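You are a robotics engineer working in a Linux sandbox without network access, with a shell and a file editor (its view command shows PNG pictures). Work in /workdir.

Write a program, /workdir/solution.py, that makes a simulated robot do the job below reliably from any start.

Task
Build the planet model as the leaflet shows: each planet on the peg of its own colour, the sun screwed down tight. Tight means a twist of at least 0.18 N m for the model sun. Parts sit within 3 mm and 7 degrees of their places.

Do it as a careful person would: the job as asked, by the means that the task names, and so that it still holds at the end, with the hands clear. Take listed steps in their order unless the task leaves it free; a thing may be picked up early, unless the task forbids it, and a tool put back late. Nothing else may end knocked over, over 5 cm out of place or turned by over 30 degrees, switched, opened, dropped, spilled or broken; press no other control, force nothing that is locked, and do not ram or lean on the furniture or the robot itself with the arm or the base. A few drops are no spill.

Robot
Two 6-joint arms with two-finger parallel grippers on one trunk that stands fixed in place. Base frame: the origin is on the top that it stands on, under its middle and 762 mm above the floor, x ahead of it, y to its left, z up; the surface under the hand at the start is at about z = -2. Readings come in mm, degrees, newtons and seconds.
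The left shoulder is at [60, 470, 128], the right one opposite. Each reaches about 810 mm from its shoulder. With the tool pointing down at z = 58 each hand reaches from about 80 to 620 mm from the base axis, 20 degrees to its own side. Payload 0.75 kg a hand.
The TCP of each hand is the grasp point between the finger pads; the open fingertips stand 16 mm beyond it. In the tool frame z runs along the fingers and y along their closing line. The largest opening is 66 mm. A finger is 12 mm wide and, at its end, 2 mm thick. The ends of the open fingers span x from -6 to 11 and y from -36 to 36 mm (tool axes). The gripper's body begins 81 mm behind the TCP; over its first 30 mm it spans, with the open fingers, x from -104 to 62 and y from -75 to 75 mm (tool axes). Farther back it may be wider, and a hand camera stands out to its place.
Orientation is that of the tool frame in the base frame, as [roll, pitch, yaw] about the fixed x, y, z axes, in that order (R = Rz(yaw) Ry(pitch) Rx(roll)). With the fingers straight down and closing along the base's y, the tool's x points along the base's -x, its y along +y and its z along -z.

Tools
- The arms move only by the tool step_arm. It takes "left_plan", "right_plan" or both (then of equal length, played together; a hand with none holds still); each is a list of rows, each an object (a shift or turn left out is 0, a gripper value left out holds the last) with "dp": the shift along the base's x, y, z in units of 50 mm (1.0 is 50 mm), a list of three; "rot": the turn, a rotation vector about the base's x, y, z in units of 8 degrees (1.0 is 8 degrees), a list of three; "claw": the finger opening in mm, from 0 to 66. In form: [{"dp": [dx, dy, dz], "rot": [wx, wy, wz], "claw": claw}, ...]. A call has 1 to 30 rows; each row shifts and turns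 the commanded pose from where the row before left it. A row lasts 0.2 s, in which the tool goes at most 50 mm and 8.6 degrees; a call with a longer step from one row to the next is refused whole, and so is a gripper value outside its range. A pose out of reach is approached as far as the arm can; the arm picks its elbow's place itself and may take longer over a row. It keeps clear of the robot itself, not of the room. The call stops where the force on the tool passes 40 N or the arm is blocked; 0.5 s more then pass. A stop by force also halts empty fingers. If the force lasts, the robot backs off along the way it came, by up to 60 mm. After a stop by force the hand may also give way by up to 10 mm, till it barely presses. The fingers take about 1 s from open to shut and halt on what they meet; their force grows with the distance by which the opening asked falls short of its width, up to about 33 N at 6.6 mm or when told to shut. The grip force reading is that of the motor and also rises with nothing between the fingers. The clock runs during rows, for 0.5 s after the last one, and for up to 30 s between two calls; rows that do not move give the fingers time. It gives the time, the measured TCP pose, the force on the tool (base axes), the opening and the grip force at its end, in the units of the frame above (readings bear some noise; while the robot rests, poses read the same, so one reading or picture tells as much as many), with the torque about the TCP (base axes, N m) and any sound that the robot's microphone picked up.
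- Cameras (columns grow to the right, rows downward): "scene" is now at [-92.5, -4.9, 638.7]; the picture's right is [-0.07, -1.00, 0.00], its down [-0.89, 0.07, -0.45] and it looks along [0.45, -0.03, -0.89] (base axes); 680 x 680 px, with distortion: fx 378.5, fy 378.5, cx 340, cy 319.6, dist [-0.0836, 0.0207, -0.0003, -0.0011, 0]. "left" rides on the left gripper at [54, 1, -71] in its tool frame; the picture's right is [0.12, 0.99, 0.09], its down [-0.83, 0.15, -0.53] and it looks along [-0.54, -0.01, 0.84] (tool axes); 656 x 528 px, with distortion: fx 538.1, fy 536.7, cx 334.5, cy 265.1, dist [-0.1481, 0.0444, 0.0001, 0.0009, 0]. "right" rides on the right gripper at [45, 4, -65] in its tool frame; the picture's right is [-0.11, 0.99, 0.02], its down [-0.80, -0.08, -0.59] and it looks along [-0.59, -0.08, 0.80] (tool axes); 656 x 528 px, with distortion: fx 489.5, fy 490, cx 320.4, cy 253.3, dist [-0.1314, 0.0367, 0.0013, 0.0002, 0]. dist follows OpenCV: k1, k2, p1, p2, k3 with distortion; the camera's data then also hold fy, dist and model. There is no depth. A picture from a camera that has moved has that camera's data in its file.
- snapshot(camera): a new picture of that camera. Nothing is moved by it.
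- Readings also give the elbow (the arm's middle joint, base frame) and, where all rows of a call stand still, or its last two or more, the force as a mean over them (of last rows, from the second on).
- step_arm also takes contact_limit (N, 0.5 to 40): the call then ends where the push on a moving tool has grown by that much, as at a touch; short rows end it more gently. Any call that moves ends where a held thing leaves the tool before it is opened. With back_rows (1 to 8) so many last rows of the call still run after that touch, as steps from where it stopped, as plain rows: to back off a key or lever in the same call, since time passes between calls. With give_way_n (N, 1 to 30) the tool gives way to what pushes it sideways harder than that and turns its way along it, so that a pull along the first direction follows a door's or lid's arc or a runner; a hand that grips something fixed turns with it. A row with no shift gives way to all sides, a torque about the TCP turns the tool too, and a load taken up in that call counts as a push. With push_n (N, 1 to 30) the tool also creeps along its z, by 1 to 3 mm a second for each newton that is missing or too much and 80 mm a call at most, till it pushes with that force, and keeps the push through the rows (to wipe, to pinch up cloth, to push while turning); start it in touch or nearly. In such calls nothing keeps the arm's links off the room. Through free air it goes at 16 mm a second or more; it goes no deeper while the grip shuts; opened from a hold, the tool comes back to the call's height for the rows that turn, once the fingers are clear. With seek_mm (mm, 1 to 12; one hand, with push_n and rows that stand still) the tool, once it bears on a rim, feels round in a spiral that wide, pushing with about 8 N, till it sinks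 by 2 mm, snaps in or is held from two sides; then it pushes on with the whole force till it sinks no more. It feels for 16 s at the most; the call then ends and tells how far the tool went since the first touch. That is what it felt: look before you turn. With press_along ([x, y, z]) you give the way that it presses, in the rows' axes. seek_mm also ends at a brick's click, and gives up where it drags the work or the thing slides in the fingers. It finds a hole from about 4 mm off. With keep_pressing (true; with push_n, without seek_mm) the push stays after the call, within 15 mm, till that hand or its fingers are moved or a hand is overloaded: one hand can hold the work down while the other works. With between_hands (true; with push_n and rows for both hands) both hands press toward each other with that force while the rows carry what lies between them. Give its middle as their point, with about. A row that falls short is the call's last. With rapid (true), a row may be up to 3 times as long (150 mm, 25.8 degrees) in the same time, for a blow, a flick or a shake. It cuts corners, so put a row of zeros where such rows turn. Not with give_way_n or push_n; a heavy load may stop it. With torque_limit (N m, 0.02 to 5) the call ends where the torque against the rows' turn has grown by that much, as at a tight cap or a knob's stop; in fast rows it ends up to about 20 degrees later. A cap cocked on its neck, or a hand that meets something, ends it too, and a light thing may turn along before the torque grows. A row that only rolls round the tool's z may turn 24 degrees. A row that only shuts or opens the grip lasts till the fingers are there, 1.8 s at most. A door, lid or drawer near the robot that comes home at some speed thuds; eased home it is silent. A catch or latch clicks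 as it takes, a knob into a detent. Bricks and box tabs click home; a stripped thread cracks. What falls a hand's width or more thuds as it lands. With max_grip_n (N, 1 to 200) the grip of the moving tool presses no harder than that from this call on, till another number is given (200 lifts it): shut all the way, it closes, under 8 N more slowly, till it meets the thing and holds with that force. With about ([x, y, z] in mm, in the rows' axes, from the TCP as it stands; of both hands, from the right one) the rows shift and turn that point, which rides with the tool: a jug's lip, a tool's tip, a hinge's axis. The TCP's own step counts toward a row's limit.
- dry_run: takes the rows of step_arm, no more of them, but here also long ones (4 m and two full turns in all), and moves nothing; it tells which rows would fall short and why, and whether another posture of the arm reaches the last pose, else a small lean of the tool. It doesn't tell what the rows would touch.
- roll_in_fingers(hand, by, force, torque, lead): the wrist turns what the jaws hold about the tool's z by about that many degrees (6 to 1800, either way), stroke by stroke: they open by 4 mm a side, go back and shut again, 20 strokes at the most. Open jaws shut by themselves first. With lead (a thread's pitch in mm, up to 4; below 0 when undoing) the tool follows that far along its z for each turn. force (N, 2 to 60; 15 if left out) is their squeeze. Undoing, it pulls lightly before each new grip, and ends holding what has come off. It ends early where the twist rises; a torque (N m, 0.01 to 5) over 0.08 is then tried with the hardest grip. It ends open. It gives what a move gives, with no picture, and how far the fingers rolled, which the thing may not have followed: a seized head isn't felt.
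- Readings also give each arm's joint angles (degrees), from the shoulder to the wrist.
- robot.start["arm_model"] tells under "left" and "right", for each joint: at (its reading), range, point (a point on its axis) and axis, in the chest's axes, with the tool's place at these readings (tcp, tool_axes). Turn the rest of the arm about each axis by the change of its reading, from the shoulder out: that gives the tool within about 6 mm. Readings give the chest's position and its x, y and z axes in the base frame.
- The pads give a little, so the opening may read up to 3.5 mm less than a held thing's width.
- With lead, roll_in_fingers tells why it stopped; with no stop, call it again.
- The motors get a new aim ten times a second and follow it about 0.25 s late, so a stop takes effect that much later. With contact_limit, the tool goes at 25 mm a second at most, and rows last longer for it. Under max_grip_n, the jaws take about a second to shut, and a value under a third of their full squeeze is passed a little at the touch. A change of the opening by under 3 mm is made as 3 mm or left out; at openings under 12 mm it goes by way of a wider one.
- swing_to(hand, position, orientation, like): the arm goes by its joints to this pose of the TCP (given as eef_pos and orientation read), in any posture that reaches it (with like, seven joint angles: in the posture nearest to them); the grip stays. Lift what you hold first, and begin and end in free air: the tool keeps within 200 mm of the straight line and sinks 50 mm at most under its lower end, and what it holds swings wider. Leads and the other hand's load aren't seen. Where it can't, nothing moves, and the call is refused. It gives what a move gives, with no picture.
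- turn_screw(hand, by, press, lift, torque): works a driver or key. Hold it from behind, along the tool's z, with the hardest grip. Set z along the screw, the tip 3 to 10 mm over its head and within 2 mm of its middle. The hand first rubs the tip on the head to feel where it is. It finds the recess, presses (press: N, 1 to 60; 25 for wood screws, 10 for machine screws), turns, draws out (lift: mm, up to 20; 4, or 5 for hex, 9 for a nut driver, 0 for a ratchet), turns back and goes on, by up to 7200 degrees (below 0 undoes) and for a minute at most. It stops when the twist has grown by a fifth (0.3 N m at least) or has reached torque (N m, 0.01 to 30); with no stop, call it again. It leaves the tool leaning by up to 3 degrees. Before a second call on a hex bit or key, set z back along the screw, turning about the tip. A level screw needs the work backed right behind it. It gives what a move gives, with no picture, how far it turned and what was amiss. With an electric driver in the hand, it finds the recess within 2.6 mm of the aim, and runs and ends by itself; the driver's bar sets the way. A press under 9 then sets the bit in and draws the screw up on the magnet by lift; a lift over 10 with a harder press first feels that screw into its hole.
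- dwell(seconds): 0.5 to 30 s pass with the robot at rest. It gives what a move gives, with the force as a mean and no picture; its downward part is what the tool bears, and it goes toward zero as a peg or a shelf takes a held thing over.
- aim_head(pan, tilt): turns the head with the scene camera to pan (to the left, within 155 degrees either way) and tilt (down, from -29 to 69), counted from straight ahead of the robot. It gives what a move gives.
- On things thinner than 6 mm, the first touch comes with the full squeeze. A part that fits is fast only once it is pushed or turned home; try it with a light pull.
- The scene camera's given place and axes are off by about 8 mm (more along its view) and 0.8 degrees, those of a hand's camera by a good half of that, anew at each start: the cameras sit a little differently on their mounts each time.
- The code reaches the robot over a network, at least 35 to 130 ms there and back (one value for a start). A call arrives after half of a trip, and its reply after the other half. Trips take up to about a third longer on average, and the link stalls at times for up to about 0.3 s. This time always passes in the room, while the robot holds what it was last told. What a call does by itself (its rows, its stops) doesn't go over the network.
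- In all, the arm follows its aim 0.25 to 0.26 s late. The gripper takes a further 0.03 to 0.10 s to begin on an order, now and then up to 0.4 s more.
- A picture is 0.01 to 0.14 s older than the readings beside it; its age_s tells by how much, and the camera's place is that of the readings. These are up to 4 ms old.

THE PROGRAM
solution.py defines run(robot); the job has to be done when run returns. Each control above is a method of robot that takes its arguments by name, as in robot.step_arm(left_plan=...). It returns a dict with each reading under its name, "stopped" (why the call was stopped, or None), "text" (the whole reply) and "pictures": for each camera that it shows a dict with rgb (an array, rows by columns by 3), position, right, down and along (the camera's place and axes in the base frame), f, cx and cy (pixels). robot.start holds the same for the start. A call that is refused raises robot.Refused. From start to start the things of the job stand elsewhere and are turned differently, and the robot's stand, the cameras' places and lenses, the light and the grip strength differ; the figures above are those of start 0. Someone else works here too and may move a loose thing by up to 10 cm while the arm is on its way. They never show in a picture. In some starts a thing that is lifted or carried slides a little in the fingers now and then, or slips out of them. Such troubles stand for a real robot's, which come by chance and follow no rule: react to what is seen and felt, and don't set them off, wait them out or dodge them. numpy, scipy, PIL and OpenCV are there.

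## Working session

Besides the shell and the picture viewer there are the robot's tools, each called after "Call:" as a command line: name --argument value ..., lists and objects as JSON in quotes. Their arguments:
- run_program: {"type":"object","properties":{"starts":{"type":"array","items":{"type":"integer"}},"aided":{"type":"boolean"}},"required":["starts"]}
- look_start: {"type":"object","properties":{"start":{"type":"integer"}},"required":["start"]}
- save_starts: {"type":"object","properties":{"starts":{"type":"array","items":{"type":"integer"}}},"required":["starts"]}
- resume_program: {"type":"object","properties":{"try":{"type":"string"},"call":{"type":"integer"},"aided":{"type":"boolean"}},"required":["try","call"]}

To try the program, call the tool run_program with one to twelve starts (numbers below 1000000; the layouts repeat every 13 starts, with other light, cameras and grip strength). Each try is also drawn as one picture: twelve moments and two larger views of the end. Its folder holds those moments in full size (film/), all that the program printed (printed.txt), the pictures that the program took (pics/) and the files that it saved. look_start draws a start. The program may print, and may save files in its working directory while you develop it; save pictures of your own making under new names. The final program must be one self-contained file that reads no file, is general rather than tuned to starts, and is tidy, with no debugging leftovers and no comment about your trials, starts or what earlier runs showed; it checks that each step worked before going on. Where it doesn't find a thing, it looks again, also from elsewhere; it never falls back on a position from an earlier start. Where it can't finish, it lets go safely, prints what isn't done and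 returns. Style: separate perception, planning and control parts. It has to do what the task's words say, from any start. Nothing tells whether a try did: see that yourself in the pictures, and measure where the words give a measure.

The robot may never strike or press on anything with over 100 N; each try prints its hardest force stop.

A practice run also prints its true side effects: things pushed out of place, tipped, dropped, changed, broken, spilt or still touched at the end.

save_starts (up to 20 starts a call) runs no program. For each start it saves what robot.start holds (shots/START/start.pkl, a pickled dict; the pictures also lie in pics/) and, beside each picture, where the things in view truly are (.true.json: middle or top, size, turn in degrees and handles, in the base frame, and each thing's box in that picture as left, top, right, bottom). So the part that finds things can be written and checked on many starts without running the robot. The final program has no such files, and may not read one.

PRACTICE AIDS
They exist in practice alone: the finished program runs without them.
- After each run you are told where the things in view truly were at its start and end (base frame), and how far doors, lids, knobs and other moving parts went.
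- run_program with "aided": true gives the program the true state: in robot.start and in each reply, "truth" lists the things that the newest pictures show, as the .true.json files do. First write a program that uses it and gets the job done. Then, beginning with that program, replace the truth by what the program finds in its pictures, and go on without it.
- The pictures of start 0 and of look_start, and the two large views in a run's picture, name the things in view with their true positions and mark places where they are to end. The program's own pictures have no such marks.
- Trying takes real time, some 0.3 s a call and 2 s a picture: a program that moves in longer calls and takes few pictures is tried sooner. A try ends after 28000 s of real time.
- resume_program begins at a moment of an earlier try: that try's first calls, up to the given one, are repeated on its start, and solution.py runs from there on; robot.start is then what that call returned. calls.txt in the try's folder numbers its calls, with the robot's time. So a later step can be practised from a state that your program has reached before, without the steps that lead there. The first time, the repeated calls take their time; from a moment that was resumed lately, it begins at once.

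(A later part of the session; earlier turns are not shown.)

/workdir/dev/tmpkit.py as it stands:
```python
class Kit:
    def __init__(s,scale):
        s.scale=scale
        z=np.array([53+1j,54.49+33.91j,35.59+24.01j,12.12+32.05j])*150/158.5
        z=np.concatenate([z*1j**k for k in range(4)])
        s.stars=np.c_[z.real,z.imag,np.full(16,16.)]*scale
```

```bash
cd /workdir; cat dev/src/c_xbench.py; cat dev/src/d_plan.py
```

```text
# ---- Keeping track of things whose place is known ------------------------------------

class Bench:
    """What is known of where things are."""

    def __init__(self):
        self.kit = Kit(0.97)
        self.table = 0.0
        self.base = None
        self.trays = {}
        self.loose = {}         # the poses of the parts that lie about
        self.mounted = {}       # the poses of the mounted parts on their carriers
        self.mishaps = []       # tool poses in which the present step has gone wrong
        self.snags = []         # unseen things that the fingers have met in the present step

    def pose_of(self, name):
        if name in self.mounted:
            return self.pose_of(self.kit.parts[name].carrier) @ self.mounted[name]
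        return self.base if name == 'base' else self.loose[name]

    def seat_of(self, part):
        return self.pose_of(part.carrier) @ part.seat

    def shape_of(self, names, frame=np.eye(4)):
        """The named parts as one shape in the given frame."""
        return [solid for name in names
                for solid in placed(self.kit.parts[name].shape, inverse(frame) @ self.pose_of(name))]

    def solids(self, but=None):
        """The trays and all parts but one."""
        walls = [wall for tray in self.trays.values() for wall in tray.walls]
        names = () if self.base is None else ('base', *self.mounted, *self.loose)
        return walls + self.shape_of(name for name in names if name != but)

    def off_seat(self, part):
        """A loose part's pose against its seat."""
        return inverse(self.seat_of(part)) @ self.loose[part.name]

    def is_on_seat(self, part):
        """Whether a loose part is as far down on its seat as it goes without screwing."""
        if part.name not in self.loose:
            return False
        off = self.off_seat(part)
        return np.linalg.norm(off[:2, 3]) < 3 + part.thread and off[2, 3] < 2.4 + part.thread and tilt_of(off) < 6

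    def book(self, part):
        """Takes a loose part as mounted from now on."""
        self.mounted[part.name] = part.seat @ pose(rot=rot_z(yaw_of(self.off_seat(part))))
        del self.loose[part.name]
        self.mishaps, self.snags = [], []

    def level_base(self):
        """Drops what former views have added to the base's height and tilt."""
        self.base = levelled(raised(self.base, self.table - self.base[2, 3]))

    def _with_model_at(self, view, start, prior, covers):
        """The fit of the model about a pose of its base, with the poses of the mounted parts that go with it."""
        trial = copy.copy(self)
        trial.base, trial.mounted = start, dict(self.mounted)
        trial._track_arms(view, covers, 1.0)
        shape = trial.shape_of(['base', *trial.mounted], start)
        fit = fit_shape(view, shape, start, prior, covers + self.shape_of(self.loose), 8.0)
        trial.base = fit.pose
        trial._track_arms(view, covers, 0.3)
        note('model', view, shape, fit, self.base)
        return fit, trial.mounted

    def _load_of(self, arm):
        """The names of an arm and of the planets on it."""
        return [arm] + [name for name in self.mounted if self.kit.parts[name].carrier == arm]

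    def _track_arms(self, view, covers, doubt):
        """The arms have some play on the post."""
        for name in [name for name in ARMS if name in self.mounted]:
            part, load = self.kit.parts[name], self._load_of(name)
            shape = self.shape_of(load, self.pose_of(name))
            others = covers + self.shape_of(other for other in ['base', *self.mounted] if other not in load)
            T = best_twist(view, shape, self.seat_of(part), turns_about(UP, 10), others)
            fit = fit_shape(view, shape, T, trust(doubt, (0.3, 0.3, 3)), others)
            if fit.holds(0.5, 50):
                self.mounted[name] = pose(part.seat[:3, 3], rot_z(yaw_of(inverse(self.base) @ fit.pose)))

    def _turned_like_arms(self, view, base, covers):
        """A pose of the base, turned so that the mounted arms lie on most edges."""
        total = np.zeros(360)
        for name in [name for name in ARMS if name in self.mounted]:
            shape, seat = self.shape_of(self._load_of(name), self.pose_of(name)), self.kit.parts[name].seat
            scores = np.concatenate([twist_scores(view, shape, base @ pose(rot=rot_z(np.radians(yaw))) @ seat,
                                                  turns_about(UP, 7, 1), covers) for yaw in range(7, 360, 15)])
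            total += np.max([np.roll(scores, play) - 0.002 * play ** 2 for play in range(-6, 7)], axis=0)
        return base @ pose(rot=rot_z(np.radians(total.argmax())))

    def find_model(self, view):
        """Finds the model wherever it stands in the view."""
        self.level_base()
        start, covers = self.base, self.shape_of(self.loose)
        if self.mounted:
            base = self.kit.parts['base']
            start = spot_rim(view, base, self.base)
            if start is None:
                return False
            start = fit_shape(view, base.shape[:2], start, trust((5, 5, 1), 0.2), covers, 8.0).pose
            start = self._turned_like_arms(view, levelled(start), covers)
        return self._settle_model(view, start, [], 6 if self.mounted else np.inf)

    def track_model(self, view, covers, reach):
        """Corrects the poses of the base and its arms; False if the model is not within reach mm of its place."""
        shape = self.shape_of(['base', *self.mounted], self.base)
        shifts = level_shifts(view, self.base, reach)
        return self._settle_model(view, best_twist(view, shape, self.base, shifts, covers + self.shape_of(self.loose)),
                                  covers, reach + 2)

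    def _settle_model(self, view, start, covers, reach):
        """Fits the model about a pose, or where the base's stars put it if that is within reach mm of there."""
        stars = locate_by_stars(view, self.kit, start, (1.5, 0.005))
        if stars and stars[1] >= 6 + len(self.mounted) // 2 and np.linalg.norm((stars[0] - start)[:3, 3]) < reach:
            start, prior = stars[0], trust(0.4, (0.2, 0.2, 0.05))
        elif np.isinf(reach):
            return False
        else:
            prior = trust((3, 3, 1.5), (0.3, 0.3, 0.2))
        fit, mounted = self._with_model_at(view, start, prior, covers)
        dbg('   model', show(fit.pose), stars and stars[1])
        found = fit.holds(0.45, 70) or fit.holds(0.38, 500)
        if found:
            self.base, self.mounted = fit.pose, mounted
        return found

    def track_seat(self, view, part, covers):
        """A part's seat, measured on its carrier if the view shows enough of that."""
        if part.carrier == 'base':
            return self.seat_of(part)
        carrier, start = self.kit.parts[part.carrier], self.pose_of(part.carrier)
        prior = trust(0.4, (0.4, 0.4, 2)) if carrier.kind == 'arm' else trust((2, 2, 0.7), 0.3)
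        fit = fit_shape(view, carrier.shape, start, prior, covers + self.solids(carrier.name), 9.0)
        note('carrier', view, carrier.shape, fit, start)
        return (fit.pose if fit.holds(0.5, 35) else start) @ part.seat

    def track_loose(self, view, part, reach):
        """Corrects a loose part's pose; False if it is not within reach mm of it, or lies differently."""
        at, others = self.loose[part.name], self.solids(part.name)
        T = best_twist(view, part.shape, at, level_shifts(view, at, reach), others)
        if part.name in ARMS:
            T = best_twist(view, part.shape, T, turns_about(UP, 4), others)
        standing = part.kind == 'globe' and tilt_of(at) < 3
        fit = fit_shape(view, part.shape, T, trust((8, 8, 5), 0.5 if standing else 2), others, 8.0)
        note('loose ' + part.name, view, part.shape, fit, at)
        if not fit.holds(0.5, 60):
            return False
        if part.kind == 'globe' and np.linalg.norm((fit.pose - at)[:3, 3]) > 4.5:
            stem = fit_shape(view, part.shape[1:2], fit.pose, trust(0.3, 1), others + placed(part.shape[::2], fit.pose))
            colour = likeness(ball_tint(view, fit.pose[:3, 3], part.shape[0].radius), part.name)
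            dbg('   stem', round(stem.support, 2), stem.count, 'colour', round(colour, 2))
            if colour < 0.1 or (stem.count >= 12 and stem.support < 0.35):
                return False
        self.loose[part.name] = fit.pose
        return True

    def track_tray(self, view, side, covers, reach):
        """Corrects a tray's place by its rim near the tool; gives how well that shows, or NaN if out of sight."""
        tray = self.trays[side]
        rim = rectangle(tray.width, tray.length)[0]
        rim = carry(tray.place, np.c_[rim.real, rim.imag, np.full(len(rim), Tray.HEIGHT - 2)])
        rim = rim[(np.linalg.norm((rim - view.tool[:3, 3])[:, :2], axis=1) < 120) & view.shows(view.project(rim))]
        rim = rim[~hidden_by(covers + self.shape_of(self.loose), view.eye, rim, 3.0)]
        if len(rim) < 10:
            return np.nan
        shifts = grid((-reach, reach, 15), (-reach, reach, 15), (0, 0, 1))
        pixels = view.project((rim + shifts[:, None]).reshape(-1, 3)).reshape(len(shifts), -1, 2)
        scores = likeness(view.sample(view.tint, pixels), 'tray').mean(axis=1) - 0.01 * np.linalg.norm(shifts, axis=1)
        dbg('   tray', len(rim), scores.max(), shifts[scores.argmax()])
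        if scores.max() > 0.4:
            tray.place = shifted(tray.place, shifts[scores.argmax()])
        return scores.max()

    def fit_on_seat(self, view, part):
        """The fit of a part on its seat or anywhere on the way down to it."""
        seat, others = self.seat_of(part), self.solids(part.name)
        twists = np.outer(np.arange(0, part.travel + 3, 0.5), np.r_[UP, 0, 0, 0])
        if part.kind == 'arm':
            twists = (twists[::2, None] + turns_about(UP, 6, 1)).reshape(-1, 6)
        start = best_twist(view, part.shape, seat, twists, others)
        fit = fit_shape(view, part.shape, start, trust((0.5, 0.5, 5), 3), others, 7.0)
        note('on seat ' + part.name, view, part.shape, fit, seat)
        return fit

    def find_on_seat(self, view, part):
        """Notes a part's pose if the view shows it on its seat or on the way down to it."""
        fit = self.fit_on_seat(view, part)
        found = fit.holds(0.5, 50) and np.linalg.norm((fit.pose - self.seat_of(part))[:2, 3]) < 3 + part.thread
        if found:
            self.loose[part.name] = fit.pose
        return found


def fit_in_fingers(view, part, held):
    """The fit of a part that is held about so in the tool; it may have slid and swung between the pads."""
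    start, axes = view.tool @ held, view.tool[:3, :3]
    prior = trust((2, 1, 2), (1.5, 1, 3), axes)
    slides = grid((-8, 8, 33), (-0.6, 0.6, 3), (-6, 12, 37)) @ np.c_[axes.T, np.zeros((3, 3))]
    fits = [fit_shape(view, part.shape, start, prior, first_reach=9.0)]
    for swing in np.radians([0, -7, 7, -14, 14, -22, 22, -30, 30]):
        if any(fit.holds(0.58 if swing else 0.8) for fit in fits):
            break
        T = best_twist(view, part.shape, nudged(start, np.r_[0, 0, 0, axes[:, 1] * swing]), slides)
        fits.append(fit_shape(view, part.shape, fit_shape(view, part.shape, T, prior, first_reach=14.0).pose, prior))
    fit = max(fits, key=lambda fit: fit.support * min(fit.count, 60))
    if part.kind == 'globe':
        askew = turns_about(np.cross(axes[:, 1], fit.pose[:3, 2]), 0 if fit.holds(0.8) else 36, 12)
        swung = [nudged(fit.pose, a + b) for a in turns_about(axes[:, 1], 24, 6) for b in askew]
        other = max((fit_shape(view, part.shape, T, prior, first_reach=7.0) for T in swung), key=Fit.merit)
        fit = other if other.merit() > fit.merit() + 8 else fit
    note('held ' + part.name, view, part.shape, fit, start, len(fits))
    return fit

# ======================================================================================
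# Planning
# ======================================================================================

HAND_BODY = np.vstack([grid((34, 66, 4), (-18, 18, 4), (-81, -54, 3)),
                       grid((-30, 40, 5), (-75, 75, 11), (-105, -81, 2)),
                       grid((-104, -30, 6), (-30, 30, 5), (-105, -81, 2)),
                       grid((-35, 35, 3), (-35, 35, 3), (-230, -130, 4))])
TRUNK = [Drum(0, 45, 0, 700), Drum(0, 62, 0, 20)]
MODEL_YAW = np.radians(-135)        # turned so, the model lets the left hand hold each arm square to its hub


def keep_outs(hand, bench):
    """The trunk, the shoulder of the hand's arm and the space behind the trays."""
    shoulder = placed([Drum(0, 62, 0, 200), Drum(0, 100, 0, 70)], pose(hand.chain.shoulder * [1, 1, 0]))
    return TRUNK + shoulder + [tray.backdrop for tray in bench.trays.values()]


def finger_points(opening):
    """Points on the fingers, in the tool's axes."""
    mix = np.vstack([np.eye(4), [.5, 0, .5, 0], [0, .5, 0, .5], [.5, .5, 0, 0]])
    depths = FINGER_TIP - 88 * np.linspace(0, 1, 14) ** 1.4
    return np.vstack([mix @ finger_section(z, side, opening) for z in depths for side in (-1, 1)])


def snags_under(tool, opening):
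    """Stand-ins for whatever has stopped the fingertips in this pose."""
    return [Placed(Drum(0, 5, -10, 0), pose(carry(tool, [3.5, side * opening / 2, FINGER_TIP]))) for side in (-1, 1)]


def opening_for(part):
    return min(part.width + 16, 66)


def awkwardness(hand, tool, openings, rise, solids, bench):
    """How unfit a tool pose is for work between two openings: infinite where the hand can't be there and above."""
    body = carry(tool, HAND_BODY)
    q = hand.calibration.readings_for(tool, 4) if body[:, 2].min() > bench.table else None
    if q is None or not hand.reaches(raised(tool, rise), 4):
        return np.inf
    points = np.vstack([body] + [carry(tool, finger_points(opening)) for opening in np.linspace(*openings, 3)])
    points = np.vstack([points, points + 15 * UP])
    gaps = np.r_[body[:, 2].min() - bench.table - 5, [solid.distance(points).min() for solid in solids + bench.snags]]
    stretch = np.linalg.norm(tool[:3, 3] + rise * UP - tool[:3, 2] * Chain.HAND - hand.chain.shoulder)
    tray = bench.trays[hand.side]
    beyond_tray = body[:, 0].max() - tray.place[0, 3] - tray.width / 2 - 10
    excess = [*(7 - gaps) / 2, (2.5 - gaps.min()) / 0.7, (stretch - 555) / 20, (stretch - 586) / 4, beyond_tray / 25,
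              (q[2] - 2.6) / 0.08, abs(q[3]) / 0.9, (0.6 - q[4]) / 0.2, abs(q[5]) / 2.5, (abs(q[5]) - 2.75) / 0.08]
    repeats = sum(np.linalg.norm(twist_between(tool, other) / np.repeat([30, 0.4], 3)) < 1 for other in bench.mishaps)
    return np.sum(np.maximum(excess, 0) ** 2) + 3 * repeats


def blindness(hand, part, held):
    """A penalty for a way of holding a globe that keeps the hand's camera from seeing its foot and the peg below."""
    rim = part.shape[1].radius * round_about(48)
    points = carry(held, np.c_[rim.real, rim.imag, np.full(48, -part.foot)])
    camera, solids = hand.camera(), placed(part.shape, held)
    hidden = hidden_by(solids[::2], camera.eye, points, 1.0) | hidden_by(solids[1:2], camera.eye, points, -0.1)
    framed = camera.frames(camera.project(points), 10)
    useless = framed.mean() < 0.3 or held[0, 2] > 0.1 or abs(held[1, 2]) > 0.3
    return 25 * max(0.3 - np.mean(framed & ~hidden), 0) + 40 * useless


def globe_grips(part, at):
    """Tool poses that take a globe by its ball, each after its penalty."""
    tilt = np.radians(tilt_of(at))
    lying = tilt > 0.4
    room = max(part.width / 2, part.foot * np.cos(tilt) + part.shape[1].radius * np.sin(tilt)) - 1.2
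    first = np.degrees(np.arctan2(at[1, 2], at[0, 2])) if lying else 0
    pitches = (-44, -38, -30, -20, 0, 20, 38) if lying else (6, 12, 17, 22, 28, 35, 44)
    depths = {room: 0, 5: 5} if lying else {6: 4, 9: 2, part.foot - 9.5: 0}
    for heading, pitch in itertools.product(first + np.arange(0, 360, 15), pitches):
        rot, penalty = tool_rot(heading, pitch), (pitch / (40 if lying else 25)) ** 2
        tool = pose(at[:3, 3] - rot @ [4.5, 0, 3.0], rot)
        below = at[2, 3] - carry(tool, finger_section(FINGER_TIP, 1, 0))[:, 2].min()
        back = (UP - rot[:, 2]) / (1 - rot[2, 2])
        askew = abs(rot[:, 1] @ at[:3, 2])
        if askew < 0.6:
            for depth, more in depths.items():
                yield penalty + 40 * askew ** 2 + more, shifted(tool, back * max(below - depth, 0))


def flat_grips(part, at, table):
    """Tool poses that take an arm by its hub, the base by its post or the ring by its rim, each after its penalty."""
    pitches = {0: 0, 10: 0.2, 20: 0.8, 30: 2, 40: 5, -12: 1, -22: 2.5}
    for heading, pitch in itertools.product(range(0, 360, 15 if part.kind == 'ring' else 90), pitches):
        over_bar = part.kind == 'arm' and bool(part.hub_turn or heading % 180)
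        tip = 6.8 if over_bar else {'arm': 2.5, 'base': 36.0, 'ring': -0.5 if at[2, 3] > table + 9 else 1.2}[part.kind]
        rot = tool_rot(heading + np.degrees(part.hub_turn), pitch)
        lean = np.sin(np.radians(pitch))
        yield (pitches[pitch] + 2 * over_bar,
               at @ pose((tip + 5 * abs(lean)) * UP - rot @ [3.5 + 3 * lean, 0, FINGER_TIP], rot))


def bar_grips(part, at):
    """Tool poses that take an overturned arm by its bar, about square to its faces, each after its penalty."""
    floor = carry(at, part.surface)[:, 2].min()
    tips = np.vstack([finger_section(FINGER_TIP, side, opening_for(part)) for side in (-1, 1)])
    far, short = (boss.centre[0] for boss in part.shape[4::2])
    spots = [np.array([x, 0, part.shape[1].place[2, 3]]) for x in (-28, 28, 52) if short + 19 < x < far - 19]
    for spot, face, askew in itertools.product(spots, range(0, 360, 90), range(-14, 15, 7)):
        for heading, pitch in itertools.product((0, 180), (-12, 0, 15, 30)):
            rot = rot_x(np.radians(face + askew)) @ tool_rot(heading, pitch)
            tool = at @ pose(spot - rot @ [3.5, 0, FINGER_TIP - 3.5], rot)
            scrape = max(floor + 1 - carry(tool, tips)[:, 2].min(), 0)
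            if tool[2, 2] < -0.55:
                yield (askew / 8) ** 2 + (pitch / 20) ** 2 + (spot[0] / 40) ** 2 + scrape ** 2, tool


def squared(part, held):
    """A part's pose in the tool once the fingers are shut; they turn a bar flat against their pads."""
    if part.kind != 'bar':
        return held
    bar, askew = part.shape[1].place, wrap(np.arctan2(held[1, 2], held[1, 1]), np.pi / 2)
    return held @ bar @ pose(rot=rot_x(askew)) @ inverse(bar)


def grips_for(part, at, table):
    if part.kind == 'bar':
        return bar_grips(part, at)
    return globe_grips(part, at) if part.kind == 'globe' else flat_grips(part, at, table)


@dataclass
class Goal:
    pose: np.ndarray
    final: bool             # the part's seat, as against a resting place on the way to it
    penalty: float = 0.0


@dataclass
class Transfer:
    cost: float
    hand: object = None
    grip: np.ndarray = None         # the tool's pose when it takes the part
    release: np.ndarray = None      # and when it sets it down
    goal: Goal = None


def resting_places(hand, part, bench):
    """Goals on the free table beside the trunk, where a part can be set upright or laid in a handier way.

    An arm that is set down less than 60 degrees out of level tips onto its underside.
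    """
    spots = grid((95, 55, 3), (200, 260, 3), (bench.table, bench.table, 1)) * [1, np.sign(hand.chain.shoulder[1]), 1]
    spot = max(spots, key=lambda spot: min(gap_to(bench.solids(part.name), spot[None]), 65))
    goals = [Goal(pose(spot + part.foot * UP), False, 14.0)]
    if part.kind == 'globe':
        goals += [Goal(pose(spot + part.width / 2 * UP, part.lying(azimuth)), False, 28.0) for azimuth in (-0.4, 0.4)]
    if part.kind == 'bar':
        for (roll, penalty), side in itertools.product({43: 15, 50: 16, 57: 20, 90: 32, 140: 32}.items(), (-1, 1)):
            rot = rot_x(np.radians(side * roll))
            goals.append(Goal(pose(spot - np.min(part.surface @ rot[2]) * UP, rot), False, penalty))
    return goals


def release_for(hand, part, held, goal, bench):
    """The least awkward tool pose that sets a part, held so, down at a goal; it is given after its cost."""
    solids = near(bench.solids(part.name) + keep_outs(hand, bench), goal.pose)
    spins = np.angle(round_about(24)) if part.kind in ('globe', 'ring') or not goal.final else [0]

    def cost(tool):
        cramped = 0 if goal.final else max(12 - gap_to(solids, carry(tool @ held, part.surface)), 0)
        return awkwardness(hand, tool, (part.width, part.width + 8), part.travel + 14, solids, bench) + cramped ** 2

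    tool = min((goal.pose @ pose(rot=rot_z(spin)) @ inverse(held) for spin in spins), key=cost)
    blind = blindness(hand, part, held) if part.kind == 'globe' and goal.final else 0
    return cost(tool) + goal.penalty + blind, tool


def near(solids, place):
    """Those of the solids that a hand at work at this place might touch."""
    return [solid for solid in solids if solid.distance(place[None, :3, 3] + 60 * UP)[0] < 230]


def plan_transfer(hand, part, goals, bench):
    """The least awkward way for a hand to take a part to one of the goals."""
    at = bench.pose_of(part.name)
    solids = near(bench.solids(part.name) + keep_outs(hand, bench), at)
    grips = [(penalty + awkwardness(hand, tool, (part.width, opening_for(part)), 40, solids, bench), tool)
             for penalty, tool in grips_for(part, at, bench.table)]
    best, releases = Transfer(np.inf), {}
    for (cost, grip), goal in itertools.product(sorted(grips, key=lambda grip: grip[0]), goals):
        if cost + goal.penalty >= best.cost:
            continue
        held = squared(part, inverse(grip) @ at)
        if part.kind in ('globe', 'ring'):
            held = held @ pose(rot=rot_z(np.arctan2(-held[1, 0], held[1, 1])))
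        key = (id(goal), *np.round(held[:3, :3], 2).ravel(), *np.round(held[:3, 3]))
        if key not in releases:
            releases[key] = release_for(hand, part, held, goal, bench)
        more, release = releases[key]
        if np.isfinite(more):
            more += 0.3 * abs(hand.joints_for(grip)[5] - hand.joints_for(release)[5])
        if cost + more < best.cost:
            best = Transfer(cost + more, hand, grip, release, goal)
    return best


def vantage(hand, release, bench):
    """A pose near that of release from which the camera sees the seat and much of the model past the held part."""
    part, camera = hand.part, hand.camera(hand.opening)
    model, seat = bench.shape_of(['base', *bench.mounted]), bench.seat_of(part)
    tip = carry(seat, (part.travel - part.foot - 8) * UP)
    load = placed(part.shape, hand.held)
    local = np.vstack([HAND_BODY, finger_points(hand.opening), carry(hand.held, part.surface)])
    back = unit(release[:3, 0] * [1, 1, 0])

    def merit(offset):
        tool = shifted(release, offset @ [back, np.cross(UP, back), UP] + part.travel * UP)
        if not hand.reaches(tool, 4):
            return -np.inf
        points = carry(tool, visible_outline(camera, model, inverse(tool), load)[0])
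        close = np.sum(np.linalg.norm(points - tip, axis=1) < 22)
        cramped = max(10 - gap_to(model + keep_outs(hand, bench), carry(tool, local)), 0)
        return min(close / 15, 5) + min(len(points) / 80, 5) - np.linalg.norm(offset) / 25 - cramped

    best = max(grid((-15, 45, 5), (-28, 28, 3), (14, 38, 2)), key=merit)
    return shifted(release, best @ [back, np.cross(UP, back), UP] + part.travel * UP)


def building_site(hands, bench):
    """A pose for the base that both hands reach well and where neither it nor its lowest arm meets a tray."""
    base, arm = bench.kit.parts['base'], bench.kit.parts[LEAFLET_ORDER[0]]
    points = np.vstack([base.surface, carry(arm.seat, arm.surface)])
    solids = bench.solids('base')

    def cost(T):
        far = max(np.linalg.norm((T[:3, 3] - hand.chain.shoulder)[:2]) for hand in hands)
        excess = [(far - 490) / 30, (230 - np.linalg.norm(T[:2, 3])) / 15, (17 - gap_to(solids, carry(T, points))) / 3]
        return np.sum(np.maximum(excess, 0) ** 2)

    sites = grid((170, 280, 23), (-140, 40, 37), (bench.table, bench.table, 1))
    return min((pose(site, rot_z(MODEL_YAW)) for site in sites), key=cost)


def stand_off(hand, tool, height, bench):
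    """A free pose above and behind the given one, from which the camera still looks at the same spot."""
    if height > 60:
        pitch = np.arctan2(-tool[2, 0], -tool[2, 2])
        upright = tool @ pose(rot=rot_y(max(pitch - np.radians(15), 0)))
        tool = upright if hand.reaches(upright) else tool
    back = tool[:3, :3] @ (hand.calibration.mount[:3, 3] - [4, 0, 14])
    aside = unit(back * [1, 1, 0]) * min(np.linalg.norm(back[:2]) / max(back[2], 1), 1.0)
    poses = [shifted(tool, height * share * (UP + slant * aside)) for share in (1, 0.7, 0.4) for slant in (1, 0.5, 0)]
    solids = keep_outs(hand, bench) + near(bench.solids(), tool)
    local = np.vstack([HAND_BODY, finger_points(hand.opening)])
    reachable = [T for T in poses if hand.reaches(T)] or [raised(tool, 0.4 * height)]
    return max(reachable, key=lambda T: min(gap_to(solids, carry(T, local)), 5))


def aimed_at(hand, target, heading, pitch, roll, distance, bench):
    """A reachable pose from which the camera sees the target, or None; heading counts from the arm's direction."""
    away = target - hand.chain.shoulder
    mount = hand.calibration.mount
    for k in range(16):
        rot = tool_rot(np.degrees(np.arctan2(away[1], away[0])) + heading * max(1 - k / 14, 0), pitch + 3 * k, roll)
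        tool = pose(target - rot @ (mount[:3, 2] * distance + mount[:3, 3]) - rot[:, 0] * [15, 15, 0], rot)
        tool[2, 3] = max(tool[2, 3], 110)
        body = carry(tool, HAND_BODY)
        if hand.reaches(tool, 12) and gap_to(keep_outs(hand, bench), body) > 10 and body[:, 0].max() < FAR_EDGE:
            return tool
    return None


def lifted_clear(hand, q, solids, floor, margin):
    """The posture q with the shoulder turned back till hand and load are above floor and margin mm off the solids."""
    local = np.vstack([HAND_BODY, finger_points(hand.opening),
                       carry(hand.held, hand.part.surface) if hand.part else finger_points(66 - hand.opening / 2)])
    for _ in range(20):
        tool = hand.calibration.tool(q)
        points = carry(tool, local)
        lack = max(floor - points[:, 2].min(), margin - gap_to(solids, points))
        if lack <= 0:
            break
        q = q - np.eye(6)[1] * (lack + 4) / np.linalg.norm((tool[:3, 3] - hand.chain.shoulder)[:2])
    return q


def pushed_clear(hand, q, bench):
    """The posture q with the hand pushed ahead of the trunk, or back from behind a tray, as far as is needed."""
    for solids, push in ((TRUNK, 4.0), ([tray.backdrop for tray in bench.trays.values()], -4.0)):
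        for _ in range(40):
            tool = hand.calibration.tool(q)
            if gap_to(solids, carry(tool, HAND_BODY)) > 3:
                break
            q = q + np.r_[np.linalg.solve(hand.chain.jacobian(q, tool[:3, 3])[:3, :3], [push, 0, 0]), 0, 0, 0]
    return q


def retreat(hand, bench):
    """A free and reachable pose well above the hand's present one, or None."""
    tool = hand.calibration.tool(pushed_clear(hand, hand.q, bench))
    rises = np.linspace(max(bench.table + 180 - tool[2, 3], 0), 0, 5, endpoint=False)
    return next((raised(tool, rise) for rise in rises if hand.reaches(raised(tool, rise))), None)


def route(hand, goal, bench):
    """Joint readings along a way to the posture goal that rises, swings evenly over all that is known and sinks."""
    knots = np.linspace(hand.q, goal, 15)
    solids = bench.solids()
    floor = bench.table + (40 if hand.part else 90)
    for _ in range(2):
        knots = np.array([pushed_clear(hand, q, bench) for q in knots])
        lifts = np.array([q[1] - lifted_clear(hand, q, solids, floor, 18)[1] for q in knots])
        knots[:, 1] -= np.maximum.reduce([lifts, np.r_[lifts[1:], 0], np.r_[0, lifts[:-1]]])
    knots = np.vstack([hand.q, knots, goal])
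    twists = np.array([twist_between(*pair) for pair in itertools.pairwise(map(hand.chain.forward, knots))])
    rows = np.maximum(np.linalg.norm(twists[:, :3] * [1, 1, 1.4], axis=1) / 34,
                      np.linalg.norm(twists[:, 3:], axis=1) / 0.125)
    way = np.r_[0, np.cumsum(rows + 1e-6)]
    speeds = np.r_[0.4, np.ones(int(way[-1])), 0.6, 0.25]
    stops = np.cumsum(speeds) / speeds.sum() * way[-1]
    return list(np.array([np.interp(stops, way, joint) for joint in knots.T]).T)


class Aim:
    """A belief of how far a peg lies from where it is seen; each miss makes the places round it less likely."""

    PLACES = grid((-3, 3, 25), (-3, 3, 25), (0, 0, 1))

    def __init__(self):
        self.belief = (1 + np.sum(self.PLACES ** 2, axis=1) / 2.5) ** -3

    def _nearness(self, place, reach):
        return np.exp(-np.sum((self.PLACES - place)[:, :2] ** 2, axis=1) / reach ** 2)

    def missed(self, place):
        self.belief *= 1 - 0.85 * self._nearness(place, 0.75)

    def best(self):
        return max(self.PLACES, key=lambda place: self.belief @ self._nearness(place, 0.9))
```

```bash
cd /workdir; cat dev/src/b_kit.py; ls runs | tail -20; ls runs/032* | head -30
```

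```text
# ======================================================================================
# Shapes: the gripper, the kit and the leaflet's plan
# ======================================================================================

FINGER_TIP = 16.5


def finger_section(z, side, opening, margin=0.0):
    """The four corners of a finger's cross-section at z, in the tool's axes."""
    back = min(FINGER_TIP - z, 63.5)
    inner, outer = opening / 2 - margin, opening / 2 + 1.6 + 0.27 * back + margin
    front = 8.5 + 0.33 * back + margin
    corners = (-1.5 - 0.16 * back - margin, inner), (-1.5 - 0.46 * back - margin, outer), (front, inner), (front, outer)
    return np.array([(x, side * y, z) for x, y in corners])


def slab_span(origin, direction, half):
    """Where lines enter and leave the slabs from -half to half."""
    direction = np.where(np.abs(direction) < 1e-9, 1e-9, direction)
    a, b = (-half - origin) / direction, (half - origin) / direction
    return np.minimum(a, b), np.maximum(a, b)


def round_span(origin, direction, radius):
    """Where lines enter and leave a circle or ball round zero; an empty span where they miss it."""
    a = np.maximum((direction ** 2).sum(axis=1), 1e-12)
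    b = (origin * direction).sum(axis=1) / a
    square = b * b - ((origin ** 2).sum(axis=1) - radius ** 2) / a
    root = np.where(square > 0, np.sqrt(np.abs(square)), -1.0)
    return -b - root, -b + root


def segment(a, b, spacing):
    count = int(np.clip(np.linalg.norm(b - a) / spacing, 2, 20))
    return a + np.outer((np.arange(count) + 0.5) / count, b - a), np.tile(unit(b - a), (count, 1))


def circle(centre, u, v, count):
    angles = (np.arange(count) + 0.5) * 2 * np.pi / count
    cos, sin = np.cos(angles)[:, None], np.sin(angles)[:, None]
    return centre + cos * u + sin * v, unit(cos * v - sin * u)


def joined(pieces):
    return tuple(np.vstack(part) for part in zip(*pieces)) if pieces else (np.zeros((0, 3)), np.zeros((0, 3)))


class Block:
    """An upright box; with no height it is a square drawn on a face."""

    def __init__(self, x, length, width, bottom, top, yaw=0.0):
        self.place = pose([x, 0, (bottom + top) / 2], rot_z(yaw))
        self.half = np.array([length, width, top - bottom]) / 2

    def outline(self, eye):
        eye = carry(inverse(self.place), eye)
        pieces = []
        for axis, a, b in itertools.product(range(3), (-1, 1), (-1, 1)):
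            signs = np.roll([0, a, b], axis)
            flat = self.half[2] == 0
            if (signs[2] > 0 if flat else np.any(signs * eye > self.half)):
                reach = np.eye(3)[axis] * self.half
                pieces.append(segment(signs * self.half - reach, signs * self.half + reach, 1.5))
        points, along = joined(pieces)
        return carry(self.place, points), along @ self.place[:3, :3].T

    def span(self, origin, direction, margin):
        enter, leave = slab_span(carry(inverse(self.place), origin), direction @ self.place[:3, :3],
                                 np.maximum(self.half + margin, 0))
        return enter.max(axis=1), leave.min(axis=1)

    def distance(self, points):
        beyond = np.abs(carry(inverse(self.place), points)) - self.half
        return np.linalg.norm(np.maximum(beyond, 0), axis=1) + np.minimum(beyond.max(axis=1), 0)


class Drum:
    """An upright cylinder; rims tells which of its lower and upper edges show as lines."""

    def __init__(self, x, radius, bottom, top, rims=(True, True)):
        self.centre = np.array([x, 0, (bottom + top) / 2])
        self.radius, self.half, self.rims = radius, (top - bottom) / 2, rims

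    def outline(self, eye):
        count = int(np.clip(self.radius * max(4, 800 / np.linalg.norm(eye - self.centre)), 12, 90))
        u, v = np.eye(3)[:2] * self.radius
        pieces = [circle(self.centre + side * self.half * UP, u, v, count)
                  for side, drawn in zip((-1, 1), self.rims) if drawn]
        away = (eye - self.centre)[:2]
        if self.half > 0 and np.linalg.norm(away) > self.radius:
            spread = np.arccos(self.radius / np.linalg.norm(away))
            for angle in np.arctan2(away[1], away[0]) + np.array([-spread, spread]):
                middle = self.centre + rot_z(angle) @ u
                pieces.append(segment(middle - self.half * UP, middle + self.half * UP, 0.8))
        return joined(pieces)

    def span(self, origin, direction, margin):
        origin = origin - self.centre
        low, high = slab_span(origin[:, 2], direction[:, 2], max(self.half + margin, 0))
        enter, leave = round_span(origin[:, :2], direction[:, :2], self.radius + margin)
        return np.maximum(low, enter), np.minimum(high, leave)

    def distance(self, points):
        local = points - self.centre
        beyond = np.c_[np.linalg.norm(local[:, :2], axis=1) - self.radius, np.abs(local[:, 2]) - self.half]
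        return np.linalg.norm(np.maximum(beyond, 0), axis=1) + np.minimum(beyond.max(axis=1), 0)


class Ball:
    """A sphere round its part's origin."""

    def __init__(self, radius):
        self.radius = radius

    def outline(self, eye):
        share = min(self.radius / np.linalg.norm(eye), 0.99)
        u = unit(np.cross(eye, [0.3, 0.9, 0.1]))
        v = np.cross(unit(eye), u)
        size = self.radius * np.sqrt(1 - share ** 2)
        return circle(eye * share ** 2, u * size, v * size, 100)

    def span(self, origin, direction, margin):
        return round_span(origin, direction, self.radius + margin)

    def distance(self, points):
        return np.linalg.norm(points, axis=1) - self.radius


class Placed:
    """A solid that has been moved to a pose."""

    def __init__(self, solid, place):
        self.solid, self.place, self.back = solid, place, inverse(place)

    def outline(self, eye):
        points, along = self.solid.outline(carry(self.back, eye))
        return carry(self.place, points), along @ self.place[:3, :3].T

    def span(self, origin, direction, margin):
        return self.solid.span(carry(self.back, origin), direction @ self.place[:3, :3], margin)

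    def distance(self, points):
        return self.solid.distance(carry(self.back, points))


def placed(shape, place):
    """A shape, which is a list of solids, moved to a pose."""
    return [Placed(solid, place) for solid in shape]


def gap_to(shape, points):
    return min((solid.distance(points).min() for solid in shape), default=np.inf)


def hidden_by(shape, eye, points, margin):
    """Which points the shape, grown by margin, hides from the eye."""
    hidden = np.zeros(len(points), bool)
    for solid in shape:
        enter, leave = solid.span(points, eye - points, margin)
        hidden |= (leave > enter + 1e-9) & (leave > 0) & (enter < 1)
    return hidden


# Each planet's radius and its peg's distance from the post.
PLANETS = {'mercury': (9, 40), 'venus': (11, 50), 'earth': (11.5, 56), 'mars': (10, 68),
           'jupiter': (19, 76), 'saturn': (15.5, 92), 'uranus': (14, 94), 'neptune': (13.5, 104)}
# The arms from the bottom up: the planets of the long and the short end, and where the long end points.
ARMS = {'white': ('neptune', 'uranus', 0), 'orange': ('saturn', 'jupiter', 270),
        'pink': ('mars', 'earth', 45), 'purple': ('venus', 'mercury', 135)}
LEAFLET_ORDER = (*ARMS, 'sun', *PLANETS, 'ring')
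# How much redder and how much bluer than the wooden bench each thing is, as logarithms of ratios to green.
TINTS = {'sun': (0.14, -0.95), 'mercury': (-0.06, 0.15), 'venus': (-0.06, -0.07), 'earth': (-0.63, 0.44),
         'mars': (0.58, -0.14), 'jupiter': (0.15, -0.19), 'saturn': (0.01, -0.5), 'uranus': (-0.47, 0.19),
         'neptune': (-0.36, 0.83), 'white': (-0.13, 0.2), 'orange': (0.43, -0.74), 'pink': (0.35, 0.46),
         'purple': (0.25, 0.88), 'ring': (-0.04, 0.0), 'base': (-0.25, 0.8), 'tray': (-0.1, 0.42),
         'land': (-0.66, -0.39)}


@dataclass
class Part:
    name: str
    kind: str                   # base, arm, globe or ring; bar for an arm that is taken by its bar
    shape: list
    width: float                # between the fingers
    carrier: str = None         # the part that it sits on
    seat: np.ndarray = None     # its pose on the carrier
    travel: float = 0.0         # how far above its seat it is just clear of the carrier
    foot: float = 0.0           # how far its underside lies below its origin
    hub_turn: float = 0.0       # of an arm's square hub against its bar
    thread: float = 0.0         # how much of the way down it has to be screwed

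    @cached_property
    def surface(self):
        """Some points on the part."""
        return np.vstack([solid.outline(1e3 * eye)[0][::6] for solid in self.shape for eye in np.eye(3) - 0.2])

    @property
    def least_width(self):
        return (0.5 if self.kind == 'bar' else 0.8) * self.width

    def by_bar(self):
        """An arm as it is handled while it lies on its side or back."""
        return replace(self, kind='bar', width=2 * np.linalg.norm(self.shape[1].half[1:]))

    def lying(self, azimuth):
        """The turn of a globe that lies on its side with its stem towards azimuth."""
        stem = self.shape[1].radius
        tilt = np.arctan2(stem, self.foot) + np.arccos(self.width / 2 / np.hypot(stem, self.foot))
        return rot_z(azimuth) @ rot_y(-tilt)


@dataclass
class Tray:
    place: np.ndarray
    length: float           # between the middles of its side walls
    room: float             # how much free air there is between it and the machines at the back of the bench

    FLOOR = 3.5
    HEIGHT = 12.0

    @property
    def width(self):
        return 0.96 * self.length

    def holds(self, point):
        return np.abs(carry(inverse(self.place), point)[:2]).max() < self.length / 2 + 5

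    @property
    def backdrop(self):
        """The space behind the tray that a hand has to keep out of."""
        return Placed(Block(self.width / 2 + self.room + 100, 200, self.length + 60, 40, 220), pose(self.place[:3, 3]))

    @property
    def walls(self):
        sides = [(self.width, self.length), (self.length, self.width)] * 2
        return [Placed(Block(across / 2, 5, along + 5, 0, self.HEIGHT), self.place @ pose(rot=rot_z(k * np.pi / 2)))
                for k, (across, along) in enumerate(sides)]


class Kit:
    """The parts of the model at one scale."""

    def __init__(self, scale):
        self.scale = s = scale
        quarter = np.array([50.14 + 1.73j, 51.06 + 32.9j, 33.32 + 23.25j, 10.99 + 30.51j])
        spots = np.concatenate([quarter * 1j ** k for k in range(4)])
        self.stars = np.c_[spots.real, spots.imag, np.full(16, 16.0)] * s
        self.parts = {}

        def drum(x, radius, bottom, top, rims=(True, True)):
            return Drum(x * s, radius * s, bottom * s, top * s, rims)

        def block(x, length, width, bottom, top, yaw=0.0):
            return Block(x * s, length * s, width * s, bottom * s, top * s, yaw)

        def add(name, kind, shape, width, carrier=None, at=(0, 0, 0), yaw=0.0, travel=0.0, foot=0.0, hub_turn=0.0):
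            self.parts[name] = Part(name, kind, shape, width * s, carrier, pose(np.multiply(at, s), rot_z(yaw)),
                                    travel * s, foot * s, hub_turn)

        upper, lower = (False, True), (True, False)
        add('base', 'base', [drum(0, 75, 0, 11.7), drum(0, 71.1, 11.7, 16, upper), drum(0, 16, 16, 20),
                             block(0, 8, 8, 20, 65), drum(0, 2.9, 65, 79, (False, False))], 8)
        for level, (name, (far, near, bearing)) in enumerate(ARMS.items()):
            ends = {far: PLANETS[far][1], near: -PLANETS[near][1]}
            turn = np.radians(bearing % 90)
            shape = [block(0, 24, 24, 0, 11.8, turn),
                     block((ends[far] + ends[near]) / 2, ends[far] - ends[near], 10.2, 0.2, 6.2),
                     block(0, 8.7, 8.7, 0, 0, turn), block(0, 8.7, 8.7, 11.8, 11.8, turn)]
            for x in ends.values():
                shape += [drum(x, 7.5, 0, 11.8), drum(x, 2.85, 11.8, 20.5, lower)]
            height = 20 + 12 * level
            add(name, 'arm', shape, 24, 'base', (0, 0, height), np.radians(bearing), 83 - height, hub_turn=turn)
            for planet, x in ends.items():
                radius = PLANETS[planet][0]
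                foot = radius + 11
                shape = [Ball(radius * s), drum(0, 6.95, -foot, 0, lower)]
                if planet == 'saturn':
                    radius = 18.6
                    shape.append(drum(0, radius, -5.2, -3.8))
                add(planet, 'globe', shape, 2 * radius, name, (x, 0, 12 + foot), travel=12.5, foot=foot)
        shape = [Ball(23.95 * s), drum(0, 8.75, -46, 0, lower)]
        add('sun', 'globe', shape, 48, 'base', (0, 0, 114), travel=15.5, foot=46)
        self.parts['sun'].thread = 7.2 * s
        add('ring', 'ring', [drum(0, 27, 0, 6), drum(0, 16.1, 6, 6, upper)], 54, 'saturn', (0, 0, -3.8), travel=19)


029_start103
029_start104
031_start1003
031_start1004
031_start1007
031_start1019
031_start103
031_start104
032_start200
032_start201
032_start202
032_start203
032_start204
032_start205
032_start206
032_start207
032_start208
032_start209
032_start210
032_start211
runs/032_start200:
calls.txt
film
film.png
pics
printed.txt
solution.py

runs/032_start201:
calls.txt
film
film.png
pics
printed.txt
solution.py

runs/032_start202:
calls.txt
film
film.png
pics
printed.txt
solution.py

runs/032_start203:
calls.txt
film
film.png
pics
printed.txt
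```

```bash
cd /workdir; cat runs/032_start205/printed.txt; cat dev/pics.py; cat dev/calls.py; cat dev/ld.py; sed -n 1,12p runs/032_start205/calls.txt; ls runs/032_start205/pics | grep png | sed -n '1,400p' | tr '\n' ' ' | tail -c 1500
```

```text
The sun is tight at 0.39 N m.
Trying again: the venus has swung between the fingers.
Trying again: the venus is not as it was.
Trying again: stopped in row 11 (left hand): the held thing left the tool; the commanded pose is now the measured one.
Trying again: the ring is not as it was.
Trying again: the ring is not as it was.
Trying again: the ring is not as it was.
Trying again: the ring is not as it was.
Trying again: the ring cannot be made out between the fingers.
Trying again: the left hand has met something.
The planet model is built.
import cv2,sys,glob,numpy as np
run=sys.argv[1]; ims=[]
for n in sys.argv[2:]:
    f=glob.glob(f'/workdir/runs/{run}/pics/{int(n):03d}_*.png')[0]
    im=cv2.resize(cv2.imread(f),(440,354),interpolation=cv2.INTER_AREA)[::-1,::-1].copy(); cv2.putText(im,n,(3,14),0,0.5,(0,255,255),1); ims.append(im)
while len(ims)%3: ims.append(ims[0]*0)
cv2.imwrite('/tmp/a.png',np.vstack([np.hstack(ims[i:i+3]) for i in range(0,len(ims),3)]))
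import pickle,numpy as np,sys
np.set_printoptions(precision=1,suppress=True,linewidth=200)
run,side,name,a,b=sys.argv[1:6]
L=pickle.load(open(f'/workdir/runs/{run}/log.pkl','rb'))['log']
for i in range(int(a)-1,int(b)):
    c=L[i]; r=c['reply']
    t=[(t['centre'],t['yaw'],t['tilt']) for t in r.get('truth',[]) if name in t['name']]
    if c['call']=='snapshot': print(i+1,'snap',t); continue
    print(i+1,len(c['args'].get(side+'_plan',[])),r[side+'_eef_pos'],r[side+'_joint angles'],r[side+'_force'],r[side+'_gripper_width'],t)
import pickle,os,glob
_src=sorted(glob.glob('/workdir/dev/src/*.py'))
for _f in _src: exec(compile(open(_f).read(),_f,'exec'))
if 'Kit' not in globals(): exec(open('/workdir/dev/tmpkit.py').read())
np.set_printoptions(precision=2,suppress=True,linewidth=220)
class Run:
    def __init__(s,name):
        s.dir=f'/workdir/runs/{name}'; d=pickle.load(open(s.dir+'/log.pkl','rb')); s.log=d['log']; s.notes=d['notes']; s.start=d['start']
    def pic(s,i):
        p=dict(list(s.log[i-1]['reply']['pictures'].values())[0]); p['rgb']=cv2.imdecode(np.frombuffer(p['rgb'],np.uint8),1); return p
    def view(s,i):
        v=View(s.pic(i),*s.log[i-1].get('view',())); v.index=i; return v
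    def snaps(s,cam=None): return [i+1 for i,l in enumerate(s.log) if l['call']=='snapshot' and cam in (None,l['args']['camera'])]
    def truth(s,i=None):
        T={t['name']:t for t in s.start.get('truth',[])}
        for l in s.log[:i]: T.update({t['name']:t for t in l['reply'].get('truth',[])})
        return T
def draw(v,bodies=(),crop=None,size=440,label=''):
    pts=[visible_outline(v,sh,T,[s for b in bodies if b[0] is not sh for s in placed(*b)])[1] for sh,T in bodies]
    if crop is None: c=np.array([328,264.]); h=328
    elif crop=='auto':
        P=pts[0] if len(pts[0]) else np.array([[0,0],[656,528.]]); c=(P.min(0)+P.max(0))/2; h=(P.max(0)-P.min(0)).max()/2+15
    else: c=v.project(crop[0])[0]; h=crop[1]*v.matrix[0,0]/np.linalg.norm(crop[0]-v.eye)
    k=size/(2*h); M=np.array([[k,0,size/2-k*c[0]],[0,k,size/2-k*c[1]]])
    im=cv2.warpAffine(v.rgb,M,(size,size),flags=cv2.INTER_CUBIC if k>1 else cv2.INTER_LINEAR)
    for P,col in zip(pts,[(0,255,0),(255,0,0)]+[(0,255,255)]*30):
        for p in P@M[:,:2].T+M[:,2]: cv2.circle(im,tuple(np.round(p*16).astype(int)),10,col,-1,cv2.LINE_AA,4)
    im=np.ascontiguousarray(im[::-1,::-1]) if v.tool is not None else im
    cv2.putText(im,f'{getattr(v,"index","")} {label}',(3,14),0,0.45,(255,255,0),1,cv2.LINE_AA)
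    return im
def sheet(ims,cols=3,out='/tmp/a.png'):
    ims=list(ims)
    while len(ims)%cols: ims.append(np.zeros_like(ims[0]))
    cv2.imwrite(out,np.vstack([np.hstack(ims[i:i+cols]) for i in range(0,len(ims),cols)])[...,::-1])
import time
QUIET=[False]
def dbg(*a):
    if not QUIET[0]: print(*a)
def note(what,view,shape,fit,start,*more): dbg('  fit',what,np.round(twist_between(start,fit.pose)*[1,1,1,57,57,57],1),round(fit.support,2),fit.count,*more)
def show(T): return f'{np.round(T[:3,3],1)} yaw {np.degrees(yaw_of(T)):.1f} tilt {np.round(np.degrees(T[:2,2]),1)}'
def manner(T): return f'h{np.degrees(np.arctan2(-T[0,1],T[1,1])):.0f}p{np.degrees(np.arctan2(-T[2,0],-T[2,2])):.0f}'
def truth(n): return ''
class _Fake:
    def __init__(s,start): s.start=start
def job_at(r,k):
    """the job as it was when its k-th part was begun"""
    S=r.notes['states'][k]; st=dict(r.start); st.setdefault('arm_model',S['model'])
    st['pictures']=dict(st['pictures'])
    for side in ('left','right'):
        if side not in st['pictures']: st['pictures'][side]=r.pic(r.snaps(side)[0])
    j=Job(_Fake(st))
    b=j.bench; b.kit=Kit(S['scale']); b.table=S['table']; b.base=S['base']; b.loose=dict(S['loose']); b.mounted=dict(S['mounted']); b.trays={k:Tray(*v[:2],{'left':34,'right':95}[k]) for k,v in S['trays'].items()}
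    for h,(v,m,f,a) in zip(j.crew.hands,S['hands']): h.calibration=Calibration(h.chain,m,v); h.calibration.frame=f; h.aim=h.q=a
    j.call=S['call']
    return j
import json
def pic_view(run,n,opening=66):
    f=glob.glob(f'/workdir/runs/{run}/pics/{int(n):03d}_*.png')[0]; p=json.load(open(f[:-3]+'json')); p['rgb']=cv2.imread(f)[...,::-1].copy()
    v=View(p); v.index=n; return v
1 2.0 s step_arm
2 4.4 s step_arm
3 4.4 s snapshot
4 12.7 s step_arm
5 12.7 s snapshot
6 16.0 s step_arm
7 16.0 s snapshot
8 18.5 s step_arm
9 18.5 s snapshot
10 21.0 s step_arm
11 21.0 s snapshot
12 24.2 s step_arm
9_right.png 555_right.png 567_right.png 572_right.png 574_right.png 576_right.png 582_right.png 584_right.png 586_right.png 595_right.png 605_right.png 610_right.png 613_left.png 615_left.png 622_left.png 624_left.png 626_left.png 636_left.png 643_left.png 655_left.png 660_left.png 663_right.png 665_right.png 671_right.png 673_right.png 675_right.png 682_right.png 694_right.png 699_right.png 701_right.png 703_right.png 709_right.png 711_right.png 713_right.png 722_right.png 728_right.png 738_right.png 745_right.png 752_right.png 757_right.png 760_left.png 762_left.png 768_left.png 774_left.png 777_left.png 779_left.png 781_left.png 783_left.png 785_left.png 788_right.png 792_right.png 795_left.png 797_left.png 799_left.png 802_right.png 807_right.png 810_left.png 812_left.png 814_left.png 816_left.png 818_left.png 820_left.png 822_left.png 824_left.png 826_left.png 830_left.png 832_left.png 834_left.png 836_left.png 838_left.png 842_right.png 846_right.png 849_left.png 851_left.png 853_left.png 855_left.png 857_left.png 859_left.png 861_left.png 867_left.png 872_right.png 874_right.png 876_right.png 889_left.png 891_left.png 897_left.png 899_left.png 901_left.png 911_left.png 916_left.png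 918_left.png 920_left.png 922_left.png 924_left.png 926_left.png 930_right.png 932_right.png 934_right.png 937_left.png 939_left.png 945_left.png 948_right.png 950_right.png 952_right.png 956_left.png 958_left.png 964_left.png 966_left.png 968_left.png 977_left.png 984_left.png 993_left.png 
```

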